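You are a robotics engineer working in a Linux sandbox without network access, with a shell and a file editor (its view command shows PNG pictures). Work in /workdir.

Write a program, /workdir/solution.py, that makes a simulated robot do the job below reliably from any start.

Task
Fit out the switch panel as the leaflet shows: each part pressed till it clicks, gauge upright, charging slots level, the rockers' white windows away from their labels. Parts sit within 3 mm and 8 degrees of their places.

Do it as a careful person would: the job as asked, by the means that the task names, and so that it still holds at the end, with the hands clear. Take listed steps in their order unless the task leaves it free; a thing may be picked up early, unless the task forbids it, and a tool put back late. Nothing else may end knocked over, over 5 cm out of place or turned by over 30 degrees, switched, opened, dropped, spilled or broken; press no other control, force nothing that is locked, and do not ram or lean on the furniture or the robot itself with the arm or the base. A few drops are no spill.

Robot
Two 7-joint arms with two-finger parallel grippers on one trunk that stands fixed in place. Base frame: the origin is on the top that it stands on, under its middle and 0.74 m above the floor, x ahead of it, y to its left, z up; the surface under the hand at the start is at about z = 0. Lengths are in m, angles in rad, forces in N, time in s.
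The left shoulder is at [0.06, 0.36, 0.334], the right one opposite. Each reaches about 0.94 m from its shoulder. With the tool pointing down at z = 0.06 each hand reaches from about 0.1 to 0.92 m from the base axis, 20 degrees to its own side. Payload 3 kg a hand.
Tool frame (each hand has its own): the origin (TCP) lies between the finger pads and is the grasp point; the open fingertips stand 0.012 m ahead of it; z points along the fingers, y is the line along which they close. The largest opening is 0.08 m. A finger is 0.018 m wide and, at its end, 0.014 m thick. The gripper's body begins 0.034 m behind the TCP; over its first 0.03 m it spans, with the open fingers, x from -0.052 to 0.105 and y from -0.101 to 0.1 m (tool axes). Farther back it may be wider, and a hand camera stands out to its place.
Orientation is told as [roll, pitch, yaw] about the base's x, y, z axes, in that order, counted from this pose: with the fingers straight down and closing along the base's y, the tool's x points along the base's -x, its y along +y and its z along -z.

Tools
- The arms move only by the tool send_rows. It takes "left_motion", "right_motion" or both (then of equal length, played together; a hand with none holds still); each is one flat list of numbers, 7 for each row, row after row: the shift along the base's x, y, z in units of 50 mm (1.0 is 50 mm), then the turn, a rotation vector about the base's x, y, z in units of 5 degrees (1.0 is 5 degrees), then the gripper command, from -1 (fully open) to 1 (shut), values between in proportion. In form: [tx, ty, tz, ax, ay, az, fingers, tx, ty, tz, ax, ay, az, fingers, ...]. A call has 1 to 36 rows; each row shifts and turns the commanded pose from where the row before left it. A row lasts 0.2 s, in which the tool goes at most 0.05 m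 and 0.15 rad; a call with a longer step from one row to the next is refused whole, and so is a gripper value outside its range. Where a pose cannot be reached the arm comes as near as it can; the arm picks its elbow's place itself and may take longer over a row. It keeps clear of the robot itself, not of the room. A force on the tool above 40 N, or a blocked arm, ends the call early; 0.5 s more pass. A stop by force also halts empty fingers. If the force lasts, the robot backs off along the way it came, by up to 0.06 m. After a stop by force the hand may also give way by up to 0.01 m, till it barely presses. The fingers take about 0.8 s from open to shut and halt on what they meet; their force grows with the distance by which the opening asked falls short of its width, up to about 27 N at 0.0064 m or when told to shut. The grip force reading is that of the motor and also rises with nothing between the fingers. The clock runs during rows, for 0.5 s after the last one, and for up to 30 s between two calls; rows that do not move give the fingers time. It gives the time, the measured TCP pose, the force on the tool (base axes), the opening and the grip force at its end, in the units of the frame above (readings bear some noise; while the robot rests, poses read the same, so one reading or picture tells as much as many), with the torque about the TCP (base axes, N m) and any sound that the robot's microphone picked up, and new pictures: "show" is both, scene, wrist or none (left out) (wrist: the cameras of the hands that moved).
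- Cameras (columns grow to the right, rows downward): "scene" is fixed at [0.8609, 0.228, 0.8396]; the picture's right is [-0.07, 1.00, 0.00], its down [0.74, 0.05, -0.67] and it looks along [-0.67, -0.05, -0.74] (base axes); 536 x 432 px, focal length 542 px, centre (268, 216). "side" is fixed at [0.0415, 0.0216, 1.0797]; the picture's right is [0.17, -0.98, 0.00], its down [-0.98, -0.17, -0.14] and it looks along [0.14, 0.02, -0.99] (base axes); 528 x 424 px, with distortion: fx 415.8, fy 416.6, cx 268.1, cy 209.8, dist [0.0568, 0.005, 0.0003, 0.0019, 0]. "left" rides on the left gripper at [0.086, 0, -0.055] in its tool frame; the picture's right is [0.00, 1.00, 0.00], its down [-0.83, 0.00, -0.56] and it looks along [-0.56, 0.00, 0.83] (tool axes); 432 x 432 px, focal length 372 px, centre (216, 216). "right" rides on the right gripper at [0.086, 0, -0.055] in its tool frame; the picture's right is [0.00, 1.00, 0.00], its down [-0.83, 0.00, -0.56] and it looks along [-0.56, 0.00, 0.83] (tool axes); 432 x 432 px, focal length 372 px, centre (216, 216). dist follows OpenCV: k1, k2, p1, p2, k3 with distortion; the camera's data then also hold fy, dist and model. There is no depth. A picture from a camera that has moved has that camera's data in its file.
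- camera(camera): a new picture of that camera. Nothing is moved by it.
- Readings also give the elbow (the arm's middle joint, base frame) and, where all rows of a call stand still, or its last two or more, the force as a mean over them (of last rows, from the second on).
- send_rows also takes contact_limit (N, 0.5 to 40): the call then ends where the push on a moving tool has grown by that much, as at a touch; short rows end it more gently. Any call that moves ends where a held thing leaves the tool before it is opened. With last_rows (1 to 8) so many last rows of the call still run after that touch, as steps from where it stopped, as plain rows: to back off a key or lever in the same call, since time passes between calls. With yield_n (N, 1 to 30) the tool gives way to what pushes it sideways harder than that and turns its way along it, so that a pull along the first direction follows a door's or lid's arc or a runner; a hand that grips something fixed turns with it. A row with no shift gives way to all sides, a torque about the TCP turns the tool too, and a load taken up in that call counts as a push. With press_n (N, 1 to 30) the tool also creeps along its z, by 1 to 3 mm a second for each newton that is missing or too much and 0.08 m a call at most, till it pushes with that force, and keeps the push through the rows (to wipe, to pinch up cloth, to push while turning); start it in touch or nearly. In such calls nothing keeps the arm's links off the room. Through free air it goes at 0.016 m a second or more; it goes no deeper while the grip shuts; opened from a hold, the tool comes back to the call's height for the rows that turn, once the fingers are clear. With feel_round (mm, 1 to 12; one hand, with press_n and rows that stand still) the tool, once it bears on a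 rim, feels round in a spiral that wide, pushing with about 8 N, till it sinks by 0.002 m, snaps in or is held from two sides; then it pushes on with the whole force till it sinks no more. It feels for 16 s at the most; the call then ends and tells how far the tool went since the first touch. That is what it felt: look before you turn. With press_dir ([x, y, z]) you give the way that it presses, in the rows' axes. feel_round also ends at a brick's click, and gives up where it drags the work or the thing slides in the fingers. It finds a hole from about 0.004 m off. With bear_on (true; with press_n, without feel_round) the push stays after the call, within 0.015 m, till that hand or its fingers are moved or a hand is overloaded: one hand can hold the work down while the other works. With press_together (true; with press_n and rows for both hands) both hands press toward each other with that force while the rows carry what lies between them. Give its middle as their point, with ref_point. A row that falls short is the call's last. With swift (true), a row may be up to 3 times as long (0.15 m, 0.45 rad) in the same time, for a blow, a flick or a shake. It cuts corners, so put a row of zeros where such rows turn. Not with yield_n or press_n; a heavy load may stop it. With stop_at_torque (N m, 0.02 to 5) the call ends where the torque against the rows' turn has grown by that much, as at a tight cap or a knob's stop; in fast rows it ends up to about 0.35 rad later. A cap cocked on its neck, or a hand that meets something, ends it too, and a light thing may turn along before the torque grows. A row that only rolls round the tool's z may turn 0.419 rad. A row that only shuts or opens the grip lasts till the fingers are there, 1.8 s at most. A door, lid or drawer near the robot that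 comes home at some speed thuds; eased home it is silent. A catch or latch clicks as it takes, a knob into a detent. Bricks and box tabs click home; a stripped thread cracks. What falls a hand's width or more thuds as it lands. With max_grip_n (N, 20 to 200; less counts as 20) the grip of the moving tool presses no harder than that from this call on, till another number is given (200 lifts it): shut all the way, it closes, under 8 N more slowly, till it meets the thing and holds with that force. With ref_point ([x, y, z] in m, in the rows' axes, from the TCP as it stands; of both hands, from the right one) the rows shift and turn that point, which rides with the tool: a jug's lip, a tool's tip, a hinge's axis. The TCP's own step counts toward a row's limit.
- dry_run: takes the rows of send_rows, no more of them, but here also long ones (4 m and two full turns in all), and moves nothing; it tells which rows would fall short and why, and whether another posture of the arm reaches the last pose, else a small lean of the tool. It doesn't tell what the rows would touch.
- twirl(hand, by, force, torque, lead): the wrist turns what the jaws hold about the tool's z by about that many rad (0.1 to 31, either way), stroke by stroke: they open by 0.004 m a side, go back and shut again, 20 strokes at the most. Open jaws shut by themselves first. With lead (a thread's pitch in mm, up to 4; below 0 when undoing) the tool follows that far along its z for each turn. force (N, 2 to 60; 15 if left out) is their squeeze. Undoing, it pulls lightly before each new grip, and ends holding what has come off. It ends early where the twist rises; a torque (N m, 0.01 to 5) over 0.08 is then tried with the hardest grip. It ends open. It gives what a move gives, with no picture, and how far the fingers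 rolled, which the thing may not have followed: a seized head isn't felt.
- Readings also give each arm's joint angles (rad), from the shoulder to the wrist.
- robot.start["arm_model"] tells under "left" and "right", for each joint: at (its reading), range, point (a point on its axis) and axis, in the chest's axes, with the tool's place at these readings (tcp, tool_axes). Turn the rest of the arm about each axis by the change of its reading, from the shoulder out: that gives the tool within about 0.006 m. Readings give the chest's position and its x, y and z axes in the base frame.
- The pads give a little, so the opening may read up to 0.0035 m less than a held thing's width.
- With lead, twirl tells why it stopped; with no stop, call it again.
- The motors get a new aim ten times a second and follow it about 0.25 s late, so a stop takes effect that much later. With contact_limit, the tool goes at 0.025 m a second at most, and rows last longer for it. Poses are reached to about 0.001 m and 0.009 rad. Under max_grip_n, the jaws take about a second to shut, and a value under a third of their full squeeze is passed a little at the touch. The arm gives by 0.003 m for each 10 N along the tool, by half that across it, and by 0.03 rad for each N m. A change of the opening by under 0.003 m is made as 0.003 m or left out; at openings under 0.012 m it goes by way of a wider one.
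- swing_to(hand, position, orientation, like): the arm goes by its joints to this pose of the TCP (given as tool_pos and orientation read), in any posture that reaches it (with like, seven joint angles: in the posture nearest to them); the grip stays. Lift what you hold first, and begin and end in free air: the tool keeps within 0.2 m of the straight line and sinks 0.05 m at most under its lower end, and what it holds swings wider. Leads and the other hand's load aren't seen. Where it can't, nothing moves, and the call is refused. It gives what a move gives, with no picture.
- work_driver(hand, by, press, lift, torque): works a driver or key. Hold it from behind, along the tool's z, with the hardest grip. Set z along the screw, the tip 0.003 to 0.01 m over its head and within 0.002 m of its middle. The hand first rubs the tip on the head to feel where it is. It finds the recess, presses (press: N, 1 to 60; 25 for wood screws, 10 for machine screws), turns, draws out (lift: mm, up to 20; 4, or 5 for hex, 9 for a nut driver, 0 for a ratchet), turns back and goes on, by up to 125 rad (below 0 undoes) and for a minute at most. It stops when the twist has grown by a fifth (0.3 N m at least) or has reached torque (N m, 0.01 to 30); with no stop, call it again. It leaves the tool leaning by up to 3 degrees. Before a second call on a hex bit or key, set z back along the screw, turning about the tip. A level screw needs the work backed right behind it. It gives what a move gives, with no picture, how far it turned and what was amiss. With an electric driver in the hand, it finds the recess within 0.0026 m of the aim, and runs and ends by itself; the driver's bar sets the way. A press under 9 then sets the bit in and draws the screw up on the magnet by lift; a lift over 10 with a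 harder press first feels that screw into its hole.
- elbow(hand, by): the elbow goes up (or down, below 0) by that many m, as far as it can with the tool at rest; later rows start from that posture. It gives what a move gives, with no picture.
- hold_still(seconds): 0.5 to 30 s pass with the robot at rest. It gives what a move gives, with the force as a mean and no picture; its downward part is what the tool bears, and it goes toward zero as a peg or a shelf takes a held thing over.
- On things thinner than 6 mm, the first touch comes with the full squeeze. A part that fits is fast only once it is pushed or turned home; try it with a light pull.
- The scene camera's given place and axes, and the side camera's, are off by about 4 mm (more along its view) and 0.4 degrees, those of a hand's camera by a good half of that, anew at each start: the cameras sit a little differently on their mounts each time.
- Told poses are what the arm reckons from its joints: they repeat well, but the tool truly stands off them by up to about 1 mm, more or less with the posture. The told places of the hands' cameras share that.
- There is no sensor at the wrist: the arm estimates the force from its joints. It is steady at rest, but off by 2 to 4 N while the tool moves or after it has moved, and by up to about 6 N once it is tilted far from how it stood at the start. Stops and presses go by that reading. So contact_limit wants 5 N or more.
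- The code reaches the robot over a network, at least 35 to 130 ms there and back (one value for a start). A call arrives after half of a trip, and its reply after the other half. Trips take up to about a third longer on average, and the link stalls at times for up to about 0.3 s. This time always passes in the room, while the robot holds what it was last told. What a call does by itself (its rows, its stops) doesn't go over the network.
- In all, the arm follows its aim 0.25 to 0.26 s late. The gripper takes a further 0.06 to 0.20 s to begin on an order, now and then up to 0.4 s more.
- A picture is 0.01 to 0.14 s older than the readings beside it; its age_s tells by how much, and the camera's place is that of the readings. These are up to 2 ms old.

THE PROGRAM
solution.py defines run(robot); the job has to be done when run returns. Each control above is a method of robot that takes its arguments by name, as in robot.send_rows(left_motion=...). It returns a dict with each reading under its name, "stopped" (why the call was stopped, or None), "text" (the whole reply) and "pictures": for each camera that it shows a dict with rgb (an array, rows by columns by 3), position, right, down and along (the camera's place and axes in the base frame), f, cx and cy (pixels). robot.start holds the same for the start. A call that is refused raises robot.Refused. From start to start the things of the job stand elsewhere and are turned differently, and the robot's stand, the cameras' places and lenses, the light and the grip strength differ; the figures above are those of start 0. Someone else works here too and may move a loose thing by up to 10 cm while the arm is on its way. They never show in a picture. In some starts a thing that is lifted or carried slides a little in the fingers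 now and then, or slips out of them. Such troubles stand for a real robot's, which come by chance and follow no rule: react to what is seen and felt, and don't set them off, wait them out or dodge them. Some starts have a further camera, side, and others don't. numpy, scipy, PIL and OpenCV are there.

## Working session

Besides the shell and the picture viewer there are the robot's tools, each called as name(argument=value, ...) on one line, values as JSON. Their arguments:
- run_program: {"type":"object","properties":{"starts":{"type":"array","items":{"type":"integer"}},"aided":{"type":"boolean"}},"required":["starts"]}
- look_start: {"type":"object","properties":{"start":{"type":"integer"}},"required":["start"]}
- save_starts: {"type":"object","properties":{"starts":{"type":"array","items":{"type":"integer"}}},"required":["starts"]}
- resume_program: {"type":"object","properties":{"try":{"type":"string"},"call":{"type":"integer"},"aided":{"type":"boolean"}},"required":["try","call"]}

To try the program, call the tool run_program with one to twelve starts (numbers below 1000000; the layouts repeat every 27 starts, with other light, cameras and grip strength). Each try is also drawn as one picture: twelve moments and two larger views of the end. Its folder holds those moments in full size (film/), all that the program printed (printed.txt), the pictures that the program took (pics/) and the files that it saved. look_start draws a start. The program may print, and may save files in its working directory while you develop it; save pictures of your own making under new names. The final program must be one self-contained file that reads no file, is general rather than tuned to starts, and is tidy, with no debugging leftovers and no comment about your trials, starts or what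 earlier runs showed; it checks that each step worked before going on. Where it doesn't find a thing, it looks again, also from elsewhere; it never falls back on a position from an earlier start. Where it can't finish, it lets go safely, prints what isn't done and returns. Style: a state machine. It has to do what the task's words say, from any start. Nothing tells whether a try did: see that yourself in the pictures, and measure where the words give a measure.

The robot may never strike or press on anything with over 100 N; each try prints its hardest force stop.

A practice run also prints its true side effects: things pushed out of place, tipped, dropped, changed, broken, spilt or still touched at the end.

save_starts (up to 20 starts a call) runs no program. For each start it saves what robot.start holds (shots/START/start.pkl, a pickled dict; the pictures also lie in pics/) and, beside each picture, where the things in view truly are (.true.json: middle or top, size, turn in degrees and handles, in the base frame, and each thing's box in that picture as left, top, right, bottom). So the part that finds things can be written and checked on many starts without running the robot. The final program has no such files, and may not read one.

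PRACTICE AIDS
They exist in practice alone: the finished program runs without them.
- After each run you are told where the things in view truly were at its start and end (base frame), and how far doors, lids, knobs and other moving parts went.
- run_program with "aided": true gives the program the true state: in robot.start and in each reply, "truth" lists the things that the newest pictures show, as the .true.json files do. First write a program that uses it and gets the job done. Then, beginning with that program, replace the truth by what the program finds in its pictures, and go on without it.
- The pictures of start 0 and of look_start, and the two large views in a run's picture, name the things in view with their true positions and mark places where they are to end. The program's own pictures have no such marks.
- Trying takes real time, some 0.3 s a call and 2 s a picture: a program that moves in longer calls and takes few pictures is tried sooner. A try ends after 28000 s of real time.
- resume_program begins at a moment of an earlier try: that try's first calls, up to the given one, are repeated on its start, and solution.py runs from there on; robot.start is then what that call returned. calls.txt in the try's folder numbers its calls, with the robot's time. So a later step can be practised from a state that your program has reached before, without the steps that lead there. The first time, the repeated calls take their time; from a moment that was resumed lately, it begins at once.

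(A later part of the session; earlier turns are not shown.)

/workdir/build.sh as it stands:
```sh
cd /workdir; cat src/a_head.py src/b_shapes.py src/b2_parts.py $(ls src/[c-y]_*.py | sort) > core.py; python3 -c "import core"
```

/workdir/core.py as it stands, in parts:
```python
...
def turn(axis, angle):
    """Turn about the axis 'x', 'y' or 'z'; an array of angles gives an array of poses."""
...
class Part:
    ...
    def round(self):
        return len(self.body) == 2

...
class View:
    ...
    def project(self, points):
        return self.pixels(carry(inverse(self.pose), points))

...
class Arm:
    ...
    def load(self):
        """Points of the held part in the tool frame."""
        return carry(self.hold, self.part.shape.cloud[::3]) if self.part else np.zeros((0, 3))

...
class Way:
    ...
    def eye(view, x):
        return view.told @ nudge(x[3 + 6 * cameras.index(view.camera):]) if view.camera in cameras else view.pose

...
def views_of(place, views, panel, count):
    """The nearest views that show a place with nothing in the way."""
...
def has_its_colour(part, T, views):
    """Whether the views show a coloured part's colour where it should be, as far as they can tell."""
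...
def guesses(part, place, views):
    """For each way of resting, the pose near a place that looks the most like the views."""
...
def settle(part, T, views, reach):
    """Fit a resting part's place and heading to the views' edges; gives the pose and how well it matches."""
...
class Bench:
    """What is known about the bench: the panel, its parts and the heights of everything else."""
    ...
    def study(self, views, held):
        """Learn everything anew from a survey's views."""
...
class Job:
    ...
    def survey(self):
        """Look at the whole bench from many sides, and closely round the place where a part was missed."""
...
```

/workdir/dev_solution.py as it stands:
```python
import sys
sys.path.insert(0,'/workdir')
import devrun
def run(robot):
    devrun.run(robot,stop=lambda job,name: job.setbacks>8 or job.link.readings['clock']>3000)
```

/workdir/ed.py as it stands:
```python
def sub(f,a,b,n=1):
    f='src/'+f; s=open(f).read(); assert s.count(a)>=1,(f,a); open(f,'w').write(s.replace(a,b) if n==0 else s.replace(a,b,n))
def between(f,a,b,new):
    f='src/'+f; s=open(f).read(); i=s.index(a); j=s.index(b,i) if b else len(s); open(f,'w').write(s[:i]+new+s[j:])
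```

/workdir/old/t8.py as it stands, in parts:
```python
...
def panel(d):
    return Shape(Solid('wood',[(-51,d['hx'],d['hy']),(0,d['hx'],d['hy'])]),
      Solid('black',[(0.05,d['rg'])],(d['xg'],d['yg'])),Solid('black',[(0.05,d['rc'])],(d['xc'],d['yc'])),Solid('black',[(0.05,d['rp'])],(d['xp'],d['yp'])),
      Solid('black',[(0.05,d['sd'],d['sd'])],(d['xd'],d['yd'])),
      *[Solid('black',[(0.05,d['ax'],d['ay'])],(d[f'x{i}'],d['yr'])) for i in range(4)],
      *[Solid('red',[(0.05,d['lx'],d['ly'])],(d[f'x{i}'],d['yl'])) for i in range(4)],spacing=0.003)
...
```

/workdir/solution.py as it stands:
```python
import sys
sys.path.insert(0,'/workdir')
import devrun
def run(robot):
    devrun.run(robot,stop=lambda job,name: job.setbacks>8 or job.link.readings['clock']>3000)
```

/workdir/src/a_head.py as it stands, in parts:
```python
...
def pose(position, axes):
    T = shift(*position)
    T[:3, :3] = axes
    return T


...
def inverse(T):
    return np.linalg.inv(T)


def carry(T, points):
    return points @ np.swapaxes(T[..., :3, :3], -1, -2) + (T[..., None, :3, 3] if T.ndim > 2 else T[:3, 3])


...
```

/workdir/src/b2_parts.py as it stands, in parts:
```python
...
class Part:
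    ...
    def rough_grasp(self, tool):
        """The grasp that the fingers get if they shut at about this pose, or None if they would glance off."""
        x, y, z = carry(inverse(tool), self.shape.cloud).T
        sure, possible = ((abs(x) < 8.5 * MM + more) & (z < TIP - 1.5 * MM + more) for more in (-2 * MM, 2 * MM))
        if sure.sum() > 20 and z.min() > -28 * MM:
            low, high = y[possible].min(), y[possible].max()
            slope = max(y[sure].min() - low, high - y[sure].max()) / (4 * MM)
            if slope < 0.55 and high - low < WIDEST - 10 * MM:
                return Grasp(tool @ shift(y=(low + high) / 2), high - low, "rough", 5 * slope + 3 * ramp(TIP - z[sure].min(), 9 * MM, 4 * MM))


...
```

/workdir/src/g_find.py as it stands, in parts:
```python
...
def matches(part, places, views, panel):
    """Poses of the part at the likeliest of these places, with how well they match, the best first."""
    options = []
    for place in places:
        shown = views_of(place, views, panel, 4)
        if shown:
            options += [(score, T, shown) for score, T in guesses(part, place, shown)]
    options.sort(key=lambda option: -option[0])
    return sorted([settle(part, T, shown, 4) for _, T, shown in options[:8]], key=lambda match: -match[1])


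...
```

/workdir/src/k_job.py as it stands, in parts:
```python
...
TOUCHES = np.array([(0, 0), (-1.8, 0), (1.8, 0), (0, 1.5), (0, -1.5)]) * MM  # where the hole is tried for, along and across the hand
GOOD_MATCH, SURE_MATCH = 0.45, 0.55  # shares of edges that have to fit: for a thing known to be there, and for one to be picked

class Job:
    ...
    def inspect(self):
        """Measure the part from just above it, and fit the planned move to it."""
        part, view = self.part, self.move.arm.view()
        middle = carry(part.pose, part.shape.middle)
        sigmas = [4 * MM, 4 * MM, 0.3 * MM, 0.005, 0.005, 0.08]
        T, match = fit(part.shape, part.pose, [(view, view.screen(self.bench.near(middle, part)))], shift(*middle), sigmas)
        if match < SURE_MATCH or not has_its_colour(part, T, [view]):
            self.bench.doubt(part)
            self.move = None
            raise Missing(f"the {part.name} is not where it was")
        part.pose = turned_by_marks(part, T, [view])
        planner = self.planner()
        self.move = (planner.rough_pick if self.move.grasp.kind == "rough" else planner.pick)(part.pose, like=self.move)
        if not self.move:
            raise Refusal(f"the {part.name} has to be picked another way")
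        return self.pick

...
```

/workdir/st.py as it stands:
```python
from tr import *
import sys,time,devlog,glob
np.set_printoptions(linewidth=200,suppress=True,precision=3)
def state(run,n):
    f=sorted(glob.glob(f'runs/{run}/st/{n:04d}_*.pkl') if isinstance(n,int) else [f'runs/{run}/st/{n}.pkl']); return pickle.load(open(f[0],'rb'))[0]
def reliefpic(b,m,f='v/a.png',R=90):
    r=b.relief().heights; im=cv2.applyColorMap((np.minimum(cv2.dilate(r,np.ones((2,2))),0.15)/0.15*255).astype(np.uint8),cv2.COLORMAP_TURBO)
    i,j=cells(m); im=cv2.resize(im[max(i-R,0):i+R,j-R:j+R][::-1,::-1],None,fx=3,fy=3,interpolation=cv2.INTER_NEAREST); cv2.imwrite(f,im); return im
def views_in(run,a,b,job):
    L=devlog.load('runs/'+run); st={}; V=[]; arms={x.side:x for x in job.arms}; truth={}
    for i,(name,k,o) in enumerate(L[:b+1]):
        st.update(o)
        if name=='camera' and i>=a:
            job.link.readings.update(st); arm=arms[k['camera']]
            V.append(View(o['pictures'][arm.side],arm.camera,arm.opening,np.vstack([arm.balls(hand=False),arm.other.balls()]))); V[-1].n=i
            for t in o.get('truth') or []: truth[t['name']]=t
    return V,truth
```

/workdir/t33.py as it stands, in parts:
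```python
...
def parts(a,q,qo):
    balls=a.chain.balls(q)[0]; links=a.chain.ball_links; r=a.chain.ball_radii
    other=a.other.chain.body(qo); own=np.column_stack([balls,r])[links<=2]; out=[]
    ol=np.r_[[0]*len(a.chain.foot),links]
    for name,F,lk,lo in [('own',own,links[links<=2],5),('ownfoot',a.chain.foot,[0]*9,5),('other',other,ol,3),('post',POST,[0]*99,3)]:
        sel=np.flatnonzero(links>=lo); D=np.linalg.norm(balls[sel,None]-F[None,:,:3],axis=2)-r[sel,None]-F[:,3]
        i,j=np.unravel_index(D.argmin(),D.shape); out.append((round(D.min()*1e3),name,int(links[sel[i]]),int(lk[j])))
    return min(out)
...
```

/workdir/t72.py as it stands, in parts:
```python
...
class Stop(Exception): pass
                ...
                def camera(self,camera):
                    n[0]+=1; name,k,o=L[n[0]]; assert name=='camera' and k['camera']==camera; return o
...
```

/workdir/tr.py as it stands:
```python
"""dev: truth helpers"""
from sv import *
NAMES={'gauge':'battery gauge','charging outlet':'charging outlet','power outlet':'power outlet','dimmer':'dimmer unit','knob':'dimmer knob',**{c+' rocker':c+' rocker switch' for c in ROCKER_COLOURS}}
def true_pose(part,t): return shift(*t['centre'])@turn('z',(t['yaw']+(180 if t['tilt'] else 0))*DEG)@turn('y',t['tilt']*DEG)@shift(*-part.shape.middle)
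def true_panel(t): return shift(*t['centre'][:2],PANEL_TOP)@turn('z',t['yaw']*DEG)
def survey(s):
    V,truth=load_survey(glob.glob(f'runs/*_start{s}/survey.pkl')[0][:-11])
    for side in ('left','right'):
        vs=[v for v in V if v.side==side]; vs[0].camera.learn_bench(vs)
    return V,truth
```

```bash
cd /workdir && export OPENBLAS_NUM_THREADS=1 && python - <<'E'
from ed import *
sub('k_job.py','''        if match < SURE_MATCH or not has_its_colour(part, T, [view]):''','''        if match < (GOOD_MATCH if part.marks else SURE_MATCH) or not has_its_colour(part, T, [view]):''')
sub('k_job.py','''for a thing known to be there, and for one to be picked''','''in general, and for a plain part that is to be picked''')
E
sh build.sh
cat > t87.py <<'E'
from st import *
job=state('032_start79','0240_choose'); p=next(p for p in job.bench.parts if not p.seated); print(p.name,p.pose[:3,3],p.pose[:3,2])
for q in job.bench.parts: print(q.name,None if q.pose is None else np.round(carry(q.pose,q.shape.middle),3))
a=reliefpic(job.bench,p.pose[:3,3])
job=state('032_start79','0321_choose'); p=next(p for p in job.bench.parts if not p.seated); print(p.name,p.pose[:3,3],p.pose[:3,2])
b=reliefpic(job.bench,p.pose[:3,3]); cv2.imwrite('v/a.png',np.hstack([a,b]))
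job=state('030_start35','0558_pick'); p=job.part; print(p.name,carry(p.pose,p.shape.middle),p.pose[:3,2]); m=job.move; print(m.tool,m.grasp.width,m.opening,carry(inverse(m.tool),carry(p.pose,p.shape.middle)))
E
python t87.py; tail -12 runs/030_start35/trace.txt | cut -c1-150
```

```text
dimmer [0.246 0.579 0.022] [0. 0. 1.]
gauge [0.308 0.062 0.043]
charging outlet [0.238 0.072 0.044]
power outlet [0.184 0.079 0.043]
dimmer [0.246 0.579 0.022]
knob [ 0.332 -0.021  0.01 ]
red rocker [0.429 0.231 0.012]
green rocker [0.27  0.276 0.012]
blue rocker [0.29  0.341 0.012]
yellow rocker [0.433 0.141 0.012]
dimmer [ 0.3   -0.12   0.016] [-0.22   0.947  0.233]
knob [0.444 0.093 0.01 ] [ 0.001  0.001 -1.   ]
[[-0.996 -0.058 -0.061  0.431]
 [-0.056  0.998 -0.028  0.092]
 [ 0.063 -0.025 -0.998  0.028]
 [ 0.     0.     0.     1.   ]] 0.024574110885189668 0.04057411088518967 [-0.014  0.     0.017]
467 t=793/2 choose [knob]
   !! the knob is not in sight
467 t=793/2 recover [knob]
467 t=793/2 survey [knob]
551 t=917/98 choose [knob]
551 t=917/100 approach [knob] left rough 10.1
557 t=947/116 inspect [knob]
      fit knob m 0.94 moved [0.4 0.2 0.1] [ 0.  -0.1  0.2]
558 t=947/118 pick [knob] left rough 11.5
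   !! the left fingers found 0 mm, not the knob
564 t=956/123 recover [knob]
565 t=958/125 choose [knob]
```

View /workdir/v/a.png

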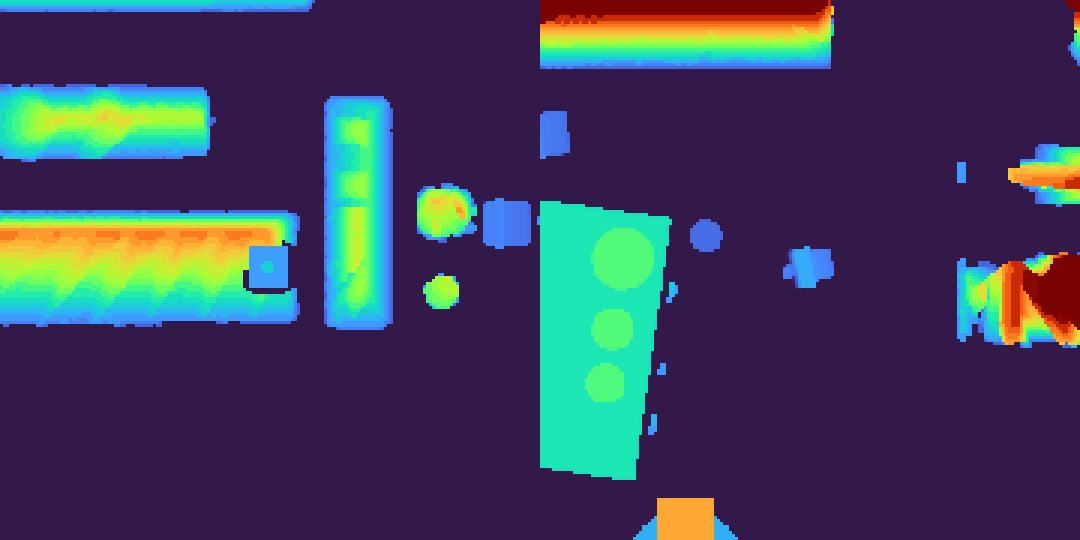

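```bash
cd /workdir && export OPENBLAS_NUM_THREADS=1 && cat > t88.py <<'E'
from st import *
import core
run=sys.argv[1]; name=sys.argv[2]
f=sorted(glob.glob(f'runs/{run}/st/*_choose.pkl'))[0]; job=pickle.load(open(f,'rb'))[0]
V,truth=views_in(run,0,int(f.split('/')[-1][:4]),job); t=truth[NAMES[name]]; print(t['centre'],t['yaw'],t['tilt'])
m0=core.matches
def matches(part,places,views,panel):
    r=m0(part,places,views,panel)
    if part.name==name:
        print('places',np.round(places[:,:2],2).tolist()); print('  ',[(np.round(carry(T,part.shape.middle),3).tolist(),round(m,2)) for T,m in r[:5]])
    return r
core.matches=matches
if len(sys.argv)>3:
    for a in job.arms: a.camera.mount=np.eye(4)
    job.bench.panel=None
job.bench.study(V,[])
p=next(p for p in job.bench.parts if p.name==name); print(p.pose[:3,3])
T=true_pose(p,t); S=views_of(np.array(t['centre'])*[1,1,0],V,job.bench.panel,4); print(len(S),[settle(p,T,S,4)[1] for T in (T,T@turn('z',np.pi))],[round(g[0],2) for g in guesses(p,np.array(t['centre'])*[1,1,0],S)])
E
python t88.py 032_start79 dimmer; python t88.py 032_start79 dimmer recal
```

```text
[0.3, -0.12, 0.016] -77.0 76
places [[0.33, -0.02], [0.3, -0.12], [0.38, 0.49], [0.22, 0.49], [0.25, -0.79], [0.22, 0.4], [0.27, 0.49], [0.39, -0.36], [0.25, -0.85], [0.31, 0.39], [0.39, -0.66], [0.51, -0.07]]
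   [([0.301, -0.12, 0.016], np.float64(0.43)), ([0.4, -0.672, 0.018], np.float64(0.26)), ([0.366, -0.67, 0.016], np.float64(0.24)), ([0.303, -0.13, 0.022], np.float64(0.23)), ([0.302, -0.134, 0.018], np.float64(0.22))]
places [[0.31, 0.06], [0.16, 0.15], [0.32, 0.13], [0.26, 0.13], [0.21, 0.14], [0.14, 0.09], [0.24, 0.07], [0.19, 0.08], [0.14, 0.05], [0.35, 0.11], [0.1, 0.13]]
   [([0.301, 0.055, 0.069], np.float64(0.19)), ([0.306, 0.08, 0.067], np.float64(0.17)), ([0.323, 0.141, 0.067], np.float64(0.14)), ([0.238, 0.08, 0.067], np.float64(0.11)), ([0.321, 0.119, 0.069], np.float64(0.11))]
places [[0.05, 0.0], [0.51, -0.04], [0.27, -0.28], [0.51, 0.15], [0.51, -0.02], [0.39, -0.81], [0.47, -0.21], [0.24, -0.32], [0.52, 0.17], [0.33, 0.49], [0.52, 0.21], [0.39, 0.73]]
   [([0.041, 0.011, 0.018], np.float64(0.32)), ([0.394, 0.742, 0.022], np.float64(0.29)), ([0.037, 0.01, 0.016], np.float64(0.28)), ([0.366, -0.811, 0.016], np.float64(0.28)), ([0.517, 0.134, 0.018], np.float64(0.2))]
places [[0.29, -0.35], [0.39, -0.42], [0.02, -0.02], [0.43, 0.23], [0.45, -0.1], [0.41, 1.05], [0.43, 0.14], [0.71, -0.17], [0.27, 0.27], [0.38, 1.01], [0.28, 0.91], [0.39, -0.53]]
   [([0.383, 1.046, 0.018], np.float64(0.41)), ([0.014, -0.001, 0.018], np.float64(0.34)), ([0.277, 0.275, 0.018], np.float64(0.3)), ([0.393, 1.05, 0.016], np.float64(0.29)), ([0.429, 0.134, 0.018], np.float64(0.28))]
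places [[0.23, 0.56], [0.33, 0.47], [0.24, -0.39], [0.38, 0.8], [0.29, 0.56], [0.29, -0.21], [0.52, 0.6], [0.29, -0.33], [-0.09, 0.44], [0.22, 0.93], [0.23, -0.51], [0.28, -0.48]]
   [([0.246, 0.579, 0.022], np.float64(0.48)), ([0.294, -0.215, 0.022], np.float64(0.47)), ([-0.067, 0.422, 0.018], np.float64(0.41)), ([0.232, 0.942, 0.018], np.float64(0.41)), ([0.278, -0.234, 0.016], np.float64(0.36))]
[0.246 0.579 0.022]
4 [np.float64(0.4273601979692589), np.float64(0.4280604021656127)] [np.float64(0.08), np.float64(0.18), np.float64(0.09)]
[0.3, -0.12, 0.016] -77.0 76
places [[0.33, -0.02], [0.3, -0.13], [0.38, 0.49], [0.22, 0.49], [0.22, 0.4], [0.25, -0.79], [0.27, 0.49], [0.39, -0.36], [0.39, -0.67], [0.25, -0.85], [0.31, 0.39], [0.51, -0.07]]
   [([0.301, -0.119, 0.016], np.float64(0.6)), ([0.41, -0.674, 0.016], np.float64(0.36)), ([0.303, -0.131, 0.022], np.float64(0.27)), ([0.516, -0.079, 0.018], np.float64(0.26)), ([0.399, -0.671, 0.018], np.float64(0.26))]
[ 0.301 -0.119  0.016]
4 [np.float64(0.6156571758557569), np.float64(0.6170665015621511)] [np.float64(0.08), np.float64(0.21), np.float64(0.09)]
```

```bash
cd /workdir && export OPENBLAS_NUM_THREADS=1 && python - <<'E'
from ed import *
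sub('b2_parts.py','if slope < 0.55 and','if slope < (0.35 if self.round else 0.55) and')
E
sh build.sh; (timeout 560 python t48.py 0 > v/o0.txt 2>&1 & timeout 560 python t48.py 1 > v/o1.txt 2>&1; wait); grep -h "^[0-9]" v/o0.txt v/o1.txt | tr '\n' ';'
```

```text
27 21s ['power outlet 538'];29 24s [];31 22s [];33 22s [];35 23s [];37 23s [];39 23s [];41 23s [];43 22s [];45 23s [];47 22s [];49 22s [];51 22s [];28 21s [];30 22s [];32 22s [];34 22s [];36 25s [];38 23s [];40 23s [];42 22s [];44 22s [];46 22s [];48 22s [];50 22s [];53 26s [];
```

```bash
cd /workdir && export OPENBLAS_NUM_THREADS=1 && cat > t89.py <<'E'
from st import *
import core
name=sys.argv[2]
V,truth=survey(int(sys.argv[1])); t=truth[NAMES[name]]; print(t['centre'],t['yaw'],t['tilt'])
m0=core.matches
def matches(part,places,views,panel):
    r=m0(part,places,views,panel)
    if part.name==name:
        print('places',np.round(places[:,:2],2).tolist()); print('  ',[(np.round(carry(T,part.shape.middle),3).tolist(),round(float(m),2)) for T,m in r[:4]])
    return r
core.matches=matches
b=Bench(); b.study(V,[]); p=next(p for p in b.parts if p.name==name); print(p.pose[:3,3],b.panel[:3,3])
T=true_pose(p,t); S=views_of(np.array(t['centre'])*[1,1,0],V,b.panel,4); print(len(S),[settle(p,T@turn('z',a),S,4)[1] for a in (0,np.pi)],[round(g[0],2) for g in guesses(p,np.array(t['centre'])*[1,1,0],S)])
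ims=[]
for c,S in (np.array(t['centre']),S),(carry(p.pose,p.shape.middle),views_of(p.pose[:3,3]*[1,1,0],V,b.panel,4)):
    row=[cv2.resize(cv2.getRectSubPix(v.rgb,(90,90),tuple(v.project(c).tolist()))[:,:,::-1],(270,270),interpolation=cv2.INTER_CUBIC) for v in S]
    ims.append(np.hstack(row+[np.zeros((270,270,3),np.uint8)]*(4-len(row))))
cv2.imwrite('v/a.png',np.vstack(ims))
E
python t89.py 27 'power outlet'
```

```text
[0.205, -0.013, 0.015] 84.0 82
places [[0.22, 0.46], [0.21, -0.03], [0.39, 0.72], [0.52, -0.12], [0.52, 0.27], [0.39, 0.8], [0.06, 0.45], [0.51, 0.6], [0.52, 0.06], [0.06, -0.27], [-0.01, 0.43], [0.68, 0.28]]
   [([0.665, 0.265, 0.015], 0.74), ([0.206, -0.012, 0.015], 0.72), ([0.53, -0.112, 0.015], 0.48), ([0.535, 0.606, 0.015], 0.45)]
[0.663 0.256 0.016] [0.354 0.154 0.051]
4 [np.float64(0.7067738634737801), np.float64(0.6974958631680407)] [np.float64(0.04), np.float64(0.2), np.float64(0.06)]
```

View /workdir/v/a.png

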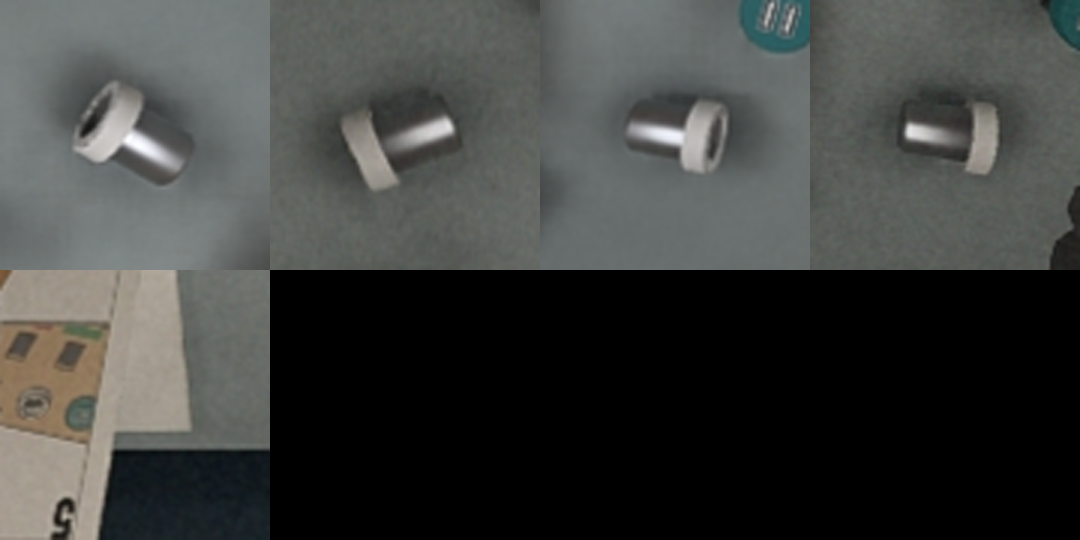

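```bash
cd /workdir && export OPENBLAS_NUM_THREADS=1 && python - <<'E'
from ed import *
sub('g_find.py','''    """Poses of the part at the likeliest of these places, with how well they match, the best first."""''','''    """Poses of the part at the likeliest of these places, with how well they match; a match in few views counts less."""''')
sub('g_find.py','''    return sorted([settle(part, T, shown, 4) for _, T, shown in options[:8]], key=lambda match: -match[1])
''','''    settled = [(*settle(part, T, shown, 4), len(shown)) for _, T, shown in options[:8]]
    return [(T, match * min(1, 0.45 + 0.2 * count)) for T, match, count in settled]
''')
E
sh build.sh; python t89.py 27 'power outlet' | tail -2; cp dev_solution.py solution.py
```

```text
[ 0.205 -0.022  0.016] [0.354 0.154 0.051]
4 [np.float64(0.7067738634737801), np.float64(0.6974958631680407)] [np.float64(0.04), np.float64(0.2), np.float64(0.06)]
```

run_program(starts=[89,131,56,58,64,67], aided=true)

```text
start 89: the program ran to its end; ended at 1120 s after 774 calls; force stops 0; side effects: none; picture: runs/034_start89/film.png
truly, at the start (base frame, m): switch panel middle [0.277, 0.127, 0.026], turned -177.0 degrees; battery gauge middle [0.368, -0.089, 0.02], turned 114.0 degrees; charging outlet middle [0.185, -0.126, 0.021], turned -161.0 degrees; power outlet middle [0.36, -0.167, 0.015], turned 120.0 degrees; dimmer unit middle [0.097, 0.059, 0.016], turned -81.0 degrees; dimmer knob middle [0.38, 0.007, 0.01], turned -71.0 degrees; yellow rocker switch middle [0.265, 0.259, 0.012], turned 173.0 degrees; blue rocker switch middle [0.411, 0.352, 0.012], turned -147.0 degrees; green rocker switch middle [0.372, 0.276, 0.012], turned -96.0 degrees; red rocker switch middle [0.235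, 0.378, 0.012], turned 26.0 degrees; leaflet middle [0.573, 0.049, 0.133], turned -87.0 degrees; heat gun switch middle [0.867, -0.024, 0.219], turned to -24.0 degrees (shut -24.0, open 24.0); red hose tail middle [0.381, 0.54, 0.031], turned -90.0 degrees; yellow hose tail middle [0.327, 0.54, 0.031], turned -90.0 degrees; blue hose tail middle [0.273, 0.54, 0.031], turned -90.0 degrees; strainer bowl middle [0.3, 0.455, 0.028], turned -90.0 degrees
truly, at the end (base frame, m): switch panel middle [0.277, 0.125, 0.026], turned -178.0 degrees; battery gauge middle [0.364, 0.092, 0.043], turned -178.0 degrees; charging outlet middle [0.293, 0.089, 0.042], turned -178.0 degrees; power outlet middle [0.238, 0.087, 0.042], turned 1.0 degrees; dimmer unit middle [0.182, 0.085, 0.051], turned 2.0 degrees; dimmer knob middle [0.182, 0.085, 0.07], turned 176.0 degrees; yellow rocker switch middle [0.359, 0.156, 0.046], turned -178.0 degrees; blue rocker switch middle [0.303, 0.154, 0.046], turned -177.0 degrees; green rocker switch middle [0.247, 0.151, 0.046], turned -178.0 degrees; red rocker switch middle [0.191, 0.149, 0.046], turned -178.0 degrees
truly, parts that move: heat gun switch turns from -24 (shut) to 24 (open) degrees: -24 at the start, -24 to -24 on the way, -24 at the end; crimper release valve turns from 0 (shut) to 90 (open) degrees: 0 at the start, 0 to 0 on the way, 0 at the end; label printer cover turns from 0 (shut) to 110 (open) degrees: -0 at the start, -0 to -0 on the way, -0 at the end; multimeter dial turns from 0 (shut) to 120 (open) degrees: 0 at the start, 0 to 0 on the way, 0 at the end
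Setback: the right fingers found 0 mm, not the gauge.
Setback: the gauge is not where it was.
gauge: clicked, 0.1 mm and 0.6 degrees from its place
charging outlet: clicked, 1.8 mm and 0.6 degrees from its place
power outlet: clicked, 0.9 mm and 0.3 degrees from its place
dimmer: clicked, 1.0 mm and 0.5 degrees from its place
knob: clicked, 0.5 mm and 0.2 degrees from its place
red rocker: no click, 0.9 mm and 0.9 degrees from its place
red rocker: clicked, 0.7 mm and 0.7 degrees from its place
Setback: the right fingers found 43 mm, not the green rocker.
green rocker: clicked, 0.9 mm and 0.9 degrees from its place
blue rocker: clicked, 0.3 mm and 1.9 degrees from its place
yellow rocker: no click, 0.9 mm and 1.4 degrees from its place
yellow rocker: clicked, 0.6 mm and 1.5 degrees from its place
All parts are fitted and have clicked.

start 131: the program ran to its end; ended at 1171 s after 803 calls; force stops 0; side effects: none; picture: runs/034_start131/film.png
truly, at the start (base frame, m): switch panel middle [0.27, 0.085, 0.026], turned -90.0 degrees; battery gauge middle [0.178, -0.135, 0.02], turned 96.0 degrees; charging outlet middle [0.42, -0.001, 0.021], turned -169.0 degrees; power outlet middle [0.216, -0.21, 0.015], turned -177.0 degrees; dimmer unit middle [0.43, -0.136, 0.016], turned 168.0 degrees; dimmer knob middle [0.457, 0.067, 0.01], turned 76.0 degrees; yellow rocker switch middle [0.398, 0.098, 0.012], turned -83.0 degrees; blue rocker switch middle [0.264, 0.361, 0.012], turned 81.0 degrees; green rocker switch middle [0.414, 0.226, 0.012], turned -24.0 degrees; red rocker switch middle [0.13, -0.017, 0.012], turned 39.0 degrees; leaflet middle [0.591, 0.101, 0.133], turned -90.0 degrees; strainer bowl middle [0.3, 0.455, 0.028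], turned -90.0 degrees; strainer screen middle [0.22, 0.455, 0.026], turned -90.0 degrees; hose tail holder middle [0.3, 0.54, 0.01], turned -90.0 degrees; rack back board middle [0.39, -0.395, 0.049], turned -90.0 degrees; green hose tail middle [0.219, 0.54, 0.031], turned -90.0 degrees
truly, at the end (base frame, m): switch panel middle [0.27, 0.086, 0.026], turned -90.0 degrees; battery gauge middle [0.306, 0.172, 0.043], turned -90.0 degrees; charging outlet middle [0.306, 0.101, 0.042], turned 90.0 degrees; power outlet middle [0.306, 0.046, 0.042], turned 86.0 degrees; dimmer unit middle [0.306, -0.01, 0.051], turned 91.0 degrees; dimmer knob middle [0.306, -0.01, 0.07], turned -140.0 degrees; yellow rocker switch middle [0.242, 0.17, 0.046], turned -90.0 degrees; blue rocker switch middle [0.242, 0.114, 0.046], turned -90.0 degrees; green rocker switch middle [0.242, 0.058, 0.046], turned -90.0 degrees; red rocker switch middle [0.242, 0.002, 0.046], turned -90.0 degrees
gauge: clicked, 0.1 mm and 0.3 degrees from its place
charging outlet: clicked, 0.8 mm and 0.8 degrees from its place
power outlet: clicked, 1.6 mm and 0.6 degrees from its place
dimmer: clicked, 0.5 mm and 0.4 degrees from its place
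knob: clicked, 0.7 mm and 0.4 degrees from its place
red rocker: no click, 0.9 mm and 0.5 degrees from its place
red rocker: clicked, 0.6 mm and 0.4 degrees from its place
green rocker: clicked, 0.7 mm and 0.8 degrees from its place
Setback: the blue rocker is not where it was.
Setback: the blue rocker cannot be seated as it is held.
blue rocker: clicked, 0.6 mm and 1.6 degrees from its place
yellow rocker: clicked, 0.3 mm and 0.5 degrees from its place
All parts are fitted and have clicked.

start 56: the program ran to its end; ended at 181 s after 137 calls; force stops 0; side effects: none; picture: runs/034_start56/film.png
truly, at the start (base frame, m): switch panel middle [0.277, -0.089, 0.026], turned -90.0 degrees; battery gauge middle [0.198, -0.354, 0.02], turned -18.0 degrees; charging outlet middle [0.446, -0.329, 0.021], turned 113.0 degrees; power outlet middle [0.408, -0.115, 0.015], turned -79.0 degrees; dimmer unit middle [0.299, -0.302, 0.016], turned -124.0 degrees; dimmer knob middle [0.099, -0.229, 0.01], turned -118.0 degrees; yellow rocker switch middle [0.252, 0.165, 0.012], turned 139.0 degrees; blue rocker switch middle [0.328, 0.092, 0.012], turned 162.0 degrees; green rocker switch middle [0.16, -0.09, 0.012], turned 179.0 degrees; red rocker switch middle [0.391, 0.07, 0.012], turned 178.0 degrees; leaflet middle [0.577, -0.059, 0.133], turned -86.0 degrees; rack back board middle [0.39, -0.545, 0.049], turned -90.0 degrees; back board holder middle [0.39, -0.545, 0.012], turned -90.0 degrees; leaflet middle [0.599, -0.705, 0.133], turned -90.0 degrees; rack upright middle [0.267, -0.48, 0.058], turned -90.0 degrees; rack upright middle [0.267, -0.532, 0.058], turned -90.0 degrees
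truly, at the end (base frame, m): switch panel middle [0.277, -0.089, 0.026], turned -90.0 degrees; battery gauge middle [0.198, -0.354, 0.02], turned -18.0 degrees; charging outlet middle [0.446, -0.329, 0.021], turned 113.0 degrees; power outlet middle [0.408, -0.115, 0.015], turned -79.0 degrees; dimmer unit middle [0.299, -0.302, 0.016], turned -124.0 degrees; dimmer knob middle [0.099, -0.229, 0.01], turned -118.0 degrees; yellow rocker switch middle [0.252, 0.165, 0.012], turned 139.0 degrees; blue rocker switch middle [0.328, 0.092, 0.012], turned 162.0 degrees; green rocker switch middle [0.16, -0.09, 0.012], turned 179.0 degrees; red rocker switch middle [0.391, 0.07, 0.012], turned 178.0 degrees; rack upright middle [0.267, -0.428, 0.058], turned -90.0 degrees; rack upright middle [0.267, -0.48, 0.058], turned -90.0 degrees; upright holder middle [0.26, -0.48, 0.012], turned -90.0 degrees; rack upright middle [0.267, -0.532, 0.058], turned -90.0 degrees; rack back board middle [0.39, -0.545, 0.049], turned -90.0 degrees; back board holder middle [0.39, -0.545, 0.012], turned -90.0 degrees
truly, parts that move: multimeter dial turns from 0 (shut) to 120 (open) degrees: 0 at the start, 0 to 0 on the way, 0 at the end
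Setback: the left arm cannot follow the planned way.
Setback: the left arm cannot follow the planned way.
Setback: the left arm cannot follow the planned way.
Setback: the left arm cannot follow the planned way.
Setback: the left arm cannot follow the planned way.
Setback: the left arm cannot follow the planned way.
Setback: the left arm cannot follow the planned way.
Setback: the left arm cannot follow the planned way.
Setback: the left arm cannot follow the planned way.
Setback: the left arm cannot follow the planned way.
Setback: the left arm cannot follow the planned way.
Setback: the left arm cannot follow the planned way.
Setback: the left arm cannot follow the planned way.
Setback: the left arm cannot follow the planned way.
Setback: the left arm cannot follow the planned way.
Setback: the left arm cannot follow the planned way.
Setback: the left arm cannot follow the planned way.
Setback: the left arm cannot follow the planned way.
Setback: the left arm cannot follow the planned way.
Setback: the left arm cannot follow the planned way.
Setback: the left arm cannot follow the planned way.
Setback: the left arm cannot follow the planned way.
Setback: the left arm cannot follow the planned way.
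Setback: the left arm cannot follow the planned way.
Setback: the left arm cannot follow the planned way.
Setback: the left arm cannot follow the planned way.
Setback: the left arm cannot follow the planned way.
Setback: the left arm cannot follow the planned way.
Setback: the left arm cannot follow the planned way.
Setback: the left arm cannot follow the planned way.
Setback: the left arm cannot follow the planned way.
Setback: the left arm cannot follow the planned way.
Setback: the left arm cannot follow the planned way.

start 58: the program ran to its end; ended at 1113 s after 733 calls; force stops 0; side effects: none; picture: runs/034_start58/film.png
truly, at the start (base frame, m): switch panel middle [0.279, 0.173, 0.026], turned -88.0 degrees; battery gauge middle [0.428, 0.181, 0.02], turned 93.0 degrees; charging outlet middle [0.181, -0.026, 0.021], turned -15.0 degrees; power outlet middle [0.266, -0.03, 0.015], turned -180.0 degrees; dimmer unit middle [0.448, 0.069, 0.016], turned 158.0 degrees; dimmer knob middle [0.335, -0.124, 0.01], turned -138.0 degrees; yellow rocker switch middle [0.418, 0.275, 0.012], turned 45.0 degrees; blue rocker switch middle [0.088, 0.196, 0.012], turned 59.0 degrees; green rocker switch middle [0.088, 0.125, 0.012], turned 12.0 degrees; red rocker switch middle [0.351, 0.374, 0.012], turned 63.0 degrees; leaflet middle [0.599, 0.185, 0.133], turned -90.0 degrees; red hose tail middle [0.381, 0.64, 0.031], turned -90.0 degrees; strainer bowl middle [0.3, 0.555, 0.028], turned -90.0 degrees; yellow hose tail middle [0.327, 0.64, 0.031], turned -90.0 degrees; hose tail holder middle [0.3, 0.64, 0.01], turned -90.0 degrees; rack upright middle [0.267, -0.178, 0.058], turned -90.0 degrees
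truly, at the end (base frame, m): switch panel middle [0.28, 0.175, 0.026], turned -89.0 degrees; battery gauge middle [0.313, 0.262, 0.043], turned -89.0 degrees; charging outlet middle [0.315, 0.191, 0.042], turned -88.0 degrees; power outlet middle [0.317, 0.136, 0.042], turned 92.0 degrees; dimmer unit middle [0.318, 0.08, 0.051], turned 92.0 degrees; dimmer knob middle [0.318, 0.08, 0.07], turned 132.0 degrees; yellow rocker switch middle [0.249, 0.258, 0.046], turned -89.0 degrees; blue rocker switch middle [0.251, 0.202, 0.046], turned -88.0 degrees; green rocker switch middle [0.252, 0.146, 0.046], turned -89.0 degrees; red rocker switch middle [0.254, 0.09, 0.046], turned -89.0 degrees
gauge: clicked, 0.3 mm and 0.3 degrees from its place
Setback: the charging outlet is not where it was.
charging outlet: clicked, 1.2 mm and 2.5 degrees from its place
power outlet: clicked, 1.3 mm and 0.6 degrees from its place
dimmer: clicked, 0.6 mm and 0.2 degrees from its place
knob: clicked, 1.0 mm and 0.2 degrees from its place
red rocker: clicked, 0.2 mm and 0.7 degrees from its place
Setback: no clear route for the right arm.
green rocker: clicked, 0.5 mm and 0.8 degrees from its place
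blue rocker: clicked, 0.6 mm and 1.2 degrees from its place
yellow rocker: no click, 1.1 mm and 1.7 degrees from its place
yellow rocker: clicked, 0.6 mm and 1.8 degrees from its place
All parts are fitted and have clicked.

start 64: the program ran to its end; ended at 1236 s after 841 calls; force stops 1, the hardest at 43 N; side effects: none; picture: runs/034_start64/film.png
truly, at the start (base frame, m): switch panel middle [0.287, -0.167, 0.026], turned -80.0 degrees; battery gauge middle [0.231, -0.399, 0.02], turned -92.0 degrees; charging outlet middle [0.445, -0.247, 0.021], turned -105.0 degrees; power outlet middle [0.311, -0.364, 0.015], turned 58.0 degrees; dimmer unit middle [0.401, -0.354, 0.016], turned -102.0 degrees; dimmer knob middle [0.437, -0.421, 0.01], turned -155.0 degrees; yellow rocker switch middle [0.142, 0.209, 0.012], turned -11.0 degrees; blue rocker switch middle [0.322, 0.029, 0.012], turned -26.0 degrees; green rocker switch middle [0.07, -0.106, 0.012], turned 86.0 degrees; red rocker switch middle [0.197, 0.022, 0.012], turned 17.0 degrees; leaflet middle [0.599, -0.115, 0.133], turned -90.0 degrees; heat gun plug middle [0.792, -0.07, 0.245], turned 90.0 degrees; rack upright middle [0.267, -0.478, 0.058], turned -90.0 degrees; rack upright middle [0.267, -0.53, 0.058], turned -90.0 degrees; rack upright middle [0.267, -0.582, 0.058], turned -90.0 degrees; rack back board middle [0.39, -0.595, 0.049], turned -90.0 degrees
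truly, at the end (base frame, m): switch panel middle [0.286, -0.167, 0.026], turned -80.0 degrees; battery gauge middle [0.307, -0.076, 0.043], turned -80.0 degrees; charging outlet middle [0.319, -0.146, 0.042], turned 101.0 degrees; power outlet middle [0.329, -0.2, 0.042], turned 100.0 degrees; dimmer unit middle [0.339, -0.255, 0.051], turned 100.0 degrees; dimmer knob middle [0.339, -0.255, 0.07], turned 97.0 degrees; yellow rocker switch middle [0.244, -0.089, 0.046], turned -80.0 degrees; blue rocker switch middle [0.254, -0.144, 0.046], turned -80.0 degrees; green rocker switch middle [0.264, -0.199, 0.046], turned -80.0 degrees; red rocker switch middle [0.273, -0.254, 0.046], turned -80.0 degrees
truly, parts that move: label printer cover turns from 0 (shut) to 110 (open) degrees: -0 at the start, -0 to -0 on the way, -0 at the end
gauge: clicked, 0.2 mm and 0.2 degrees from its place
Setback: the left arm was stopped in row 2 (left hand): the force on the tool changed by as much as was asked; the commanded pose now lies on the row's line, as far along as the tool got.
Setback: the charging outlet is not where it was.
charging outlet: clicked, 1.1 mm and 0.7 degrees from its place
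power outlet: clicked, 1.3 mm and 0.4 degrees from its place
dimmer: clicked, 0.3 mm and 0.2 degrees from its place
knob: clicked, 0.8 mm and 0.4 degrees from its place
Setback: the red rocker has to be picked another way.
red rocker: no click, 0.9 mm and 0.7 degrees from its place
red rocker: clicked, 0.6 mm and 0.7 degrees from its place
green rocker: clicked, 0.7 mm and 0.9 degrees from its place
blue rocker: clicked, 0.3 mm and 1.0 degrees from its place
yellow rocker: clicked, 0.3 mm and 0.6 degrees from its place
All parts are fitted and have clicked.

start 67: the program ran to its end; ended at 920 s after 636 calls; force stops 0; side effects: none; picture: runs/034_start67/film.png
truly, at the start (base frame, m): switch panel middle [0.27, -0.015, 0.026], turned -90.0 degrees; battery gauge middle [0.274, -0.23, 0.02], turned -9.0 degrees; charging outlet middle [0.442, -0.14, 0.021], turned 82.0 degrees; power outlet middle [0.448, -0.224, 0.015], turned -106.0 degrees; dimmer unit middle [0.433, 0.047, 0.016], turned 107.0 degrees; dimmer knob middle [0.148, -0.252, 0.01], turned -44.0 degrees; yellow rocker switch middle [0.236, 0.248, 0.012], turned 102.0 degrees; blue rocker switch middle [0.124, 0.087, 0.012], turned 20.0 degrees; green rocker switch middle [0.391, 0.174, 0.012], turned 104.0 degrees; red rocker switch middle [0.444, -0.033, 0.012], turned 116.0 degrees; leaflet middle [0.599, -0.015, 0.133], turned -90.0 degrees; red hose tail middle [0.381, 0.44, 0.031], turned -90.0 degrees; yellow hose tail middle [0.327, 0.44, 0.031], turned -90.0 degrees; strainer bowl middle [0.3, 0.355, 0.028], turned -90.0 degrees; hose tail holder middle [0.3, 0.44, 0.01], turned -90.0 degrees; blue hose tail middle [0.273, 0.44, 0.031], turned -90.0 degrees
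truly, at the end (base frame, m): switch panel middle [0.269, -0.014, 0.026], turned -91.0 degrees; battery gauge middle [0.306, 0.072, 0.043], turned -91.0 degrees; charging outlet middle [0.305, 0.001, 0.042], turned -86.0 degrees; power outlet middle [0.305, -0.054, 0.042], turned 86.0 degrees; dimmer unit middle [0.304, -0.11, 0.051], turned 90.0 degrees; dimmer knob middle [0.304, -0.11, 0.07], turned -70.0 degrees; yellow rocker switch middle [0.242, 0.07, 0.046], turned -91.0 degrees; blue rocker switch middle [0.241, 0.014, 0.046], turned -91.0 degrees; green rocker switch middle [0.241, -0.042, 0.046], turned -90.0 degrees; red rocker switch middle [0.24, -0.098, 0.046], turned -91.0 degrees
gauge: clicked, 0.2 mm and 0.2 degrees from its place
charging outlet: clicked, 1.0 mm and 5.4 degrees from its place
power outlet: clicked, 1.4 mm and 0.4 degrees from its place
dimmer: clicked, 0.5 mm and 0.6 degrees from its place
knob: clicked, 0.5 mm and 0.4 degrees from its place
Setback: the red rocker has to be picked another way.
red rocker: clicked, 0.8 mm and 2.5 degrees from its place
green rocker: clicked, 0.8 mm and 0.5 degrees from its place
blue rocker: clicked, 0.7 mm and 1.1 degrees from its place
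yellow rocker: no click, 1.1 mm and 1.3 degrees from its place
yellow rocker: clicked, 0.8 mm and 1.4 degrees from its place
All parts are fitted and have clicked.
```

```bash
cd /workdir && export OPENBLAS_NUM_THREADS=1 && sed -n 1,22p runs/034_start56/trace.txt | cut -c1-150; python - <<'E'
from st import *
L=devlog.load('runs/034_start56'); st={}
n=0
for i,(name,k,o) in enumerate(L):
    st.update(o)
    if name=='dry_run' and (n:=n+1) in(1,2,8,20): print(i,np.round(st['left_joint angles'],2),np.round(st['left_tool_pos'],3),np.round(st['left_orientation'],2),np.round(st['right_joint angles'],2),o['text'][:420])
E
```

```text
0 t=0/0 raise_hands [gauge]
2 t=2/2 survey [gauge]
65 t=93/158 choose [gauge]
65 t=93/159 approach [gauge] left rough 12.9
   !! the left arm cannot follow the planned way
73 t=137/188 recover [gauge]
73 t=137/188 choose [gauge]
73 t=137/188 approach [gauge] left rough 27.8
   !! the left arm cannot follow the planned way
75 t=138/189 recover [gauge]
75 t=138/189 choose [gauge]
75 t=138/190 approach [gauge] left rough 42.8
   !! the left arm cannot follow the planned way
77 t=140/191 recover [gauge]
77 t=140/191 choose [gauge]
77 t=140/191 approach [gauge] left rough 57.8
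   !! the left arm cannot follow the planned way
79 t=141/193 recover [gauge]
79 t=141/193 choose [gauge]
79 t=141/193 approach [gauge] left rough 72.7
   !! the left arm cannot follow the planned way
81 t=142/194 recover [gauge]
73 [ 0.31  0.75  0.95  2.02 -0.68  0.56 -1.87] [ 0.246 -0.242  0.139] [ 0.29 -0.04  2.78] [ 0.03 -0.36  0.    1.11  0.    1.44 -0.8 ] left hand would fall short: row 6, 7, 8 (row 6: the arm would meet the robot's body; short by 0.01 m and 0.0 rad; another posture of the arm reaches the last pose)
75 [ 0.31  0.75  0.95  2.02 -0.68  0.56 -1.87] [ 0.246 -0.243  0.139] [ 0.29 -0.04  2.78] [ 0.03 -0.36  0.    1.11  0.    1.44 -0.8 ] left hand would fall short: row 6, 7, 8 (row 6: the arm would meet the robot's body; short by 0.01 m and 0.0 rad; another posture of the arm reaches the last pose)
87 [ 0.31  0.75  0.95  2.02 -0.68  0.56 -1.87] [ 0.246 -0.243  0.139] [ 0.29 -0.04  2.78] [ 0.03 -0.36  0.    1.11  0.    1.44 -0.8 ] left hand would fall short: row 6, 7, 8 (row 6: the arm would meet the robot's body; short by 0.01 m and 0.0 rad; another posture of the arm reaches the last pose)
111 [ 0.31  0.75  0.95  2.02 -0.68  0.56 -1.87] [ 0.246 -0.243  0.139] [ 0.29 -0.04  2.78] [ 0.03 -0.36  0.    1.11  0.    1.44 -0.8 ] left hand would fall short: row 6, 7, 8 (row 6: the arm would meet the robot's body; short by 0.01 m and 0.0 rad; another posture of the arm reaches the last pose)
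```

```bash
cd /workdir && export OPENBLAS_NUM_THREADS=1 && grep -n "approach" runs/022_start29/trace.txt | head -3; python - <<'E'
from st import *
job=state('034_start56','0065_choose'); p=job.bench.parts[0]; print(p.pose[:3,3],p.pose[:3,2])
a=reliefpic(job.bench,p.pose[:3,3])
j2=pickle.load(open(sorted(glob.glob('runs/022_start29/st/*_choose.pkl'))[0],'rb'))[0]
b=reliefpic(j2.bench,p.pose[:3,3])
V,truth=views_in('034_start56',0,65,job); S=views_of(p.pose[:3,3]*[1,1,0],V,job.bench.panel,4); print(len(V),len(S))
cv2.imwrite('v/a.png',np.hstack([a,b,cv2.resize(S[0].rgb[:,:,::-1],(540,540))]))
E
```

```text
4:69 t=94/133 approach [gauge] left rough 11.7
8:76 t=130/152 approach [gauge] left rough 24.9
12:80 t=134/155 approach [gauge] left rough 37.0
[ 0.198 -0.355  0.028] [0. 0. 1.]
22 4
```

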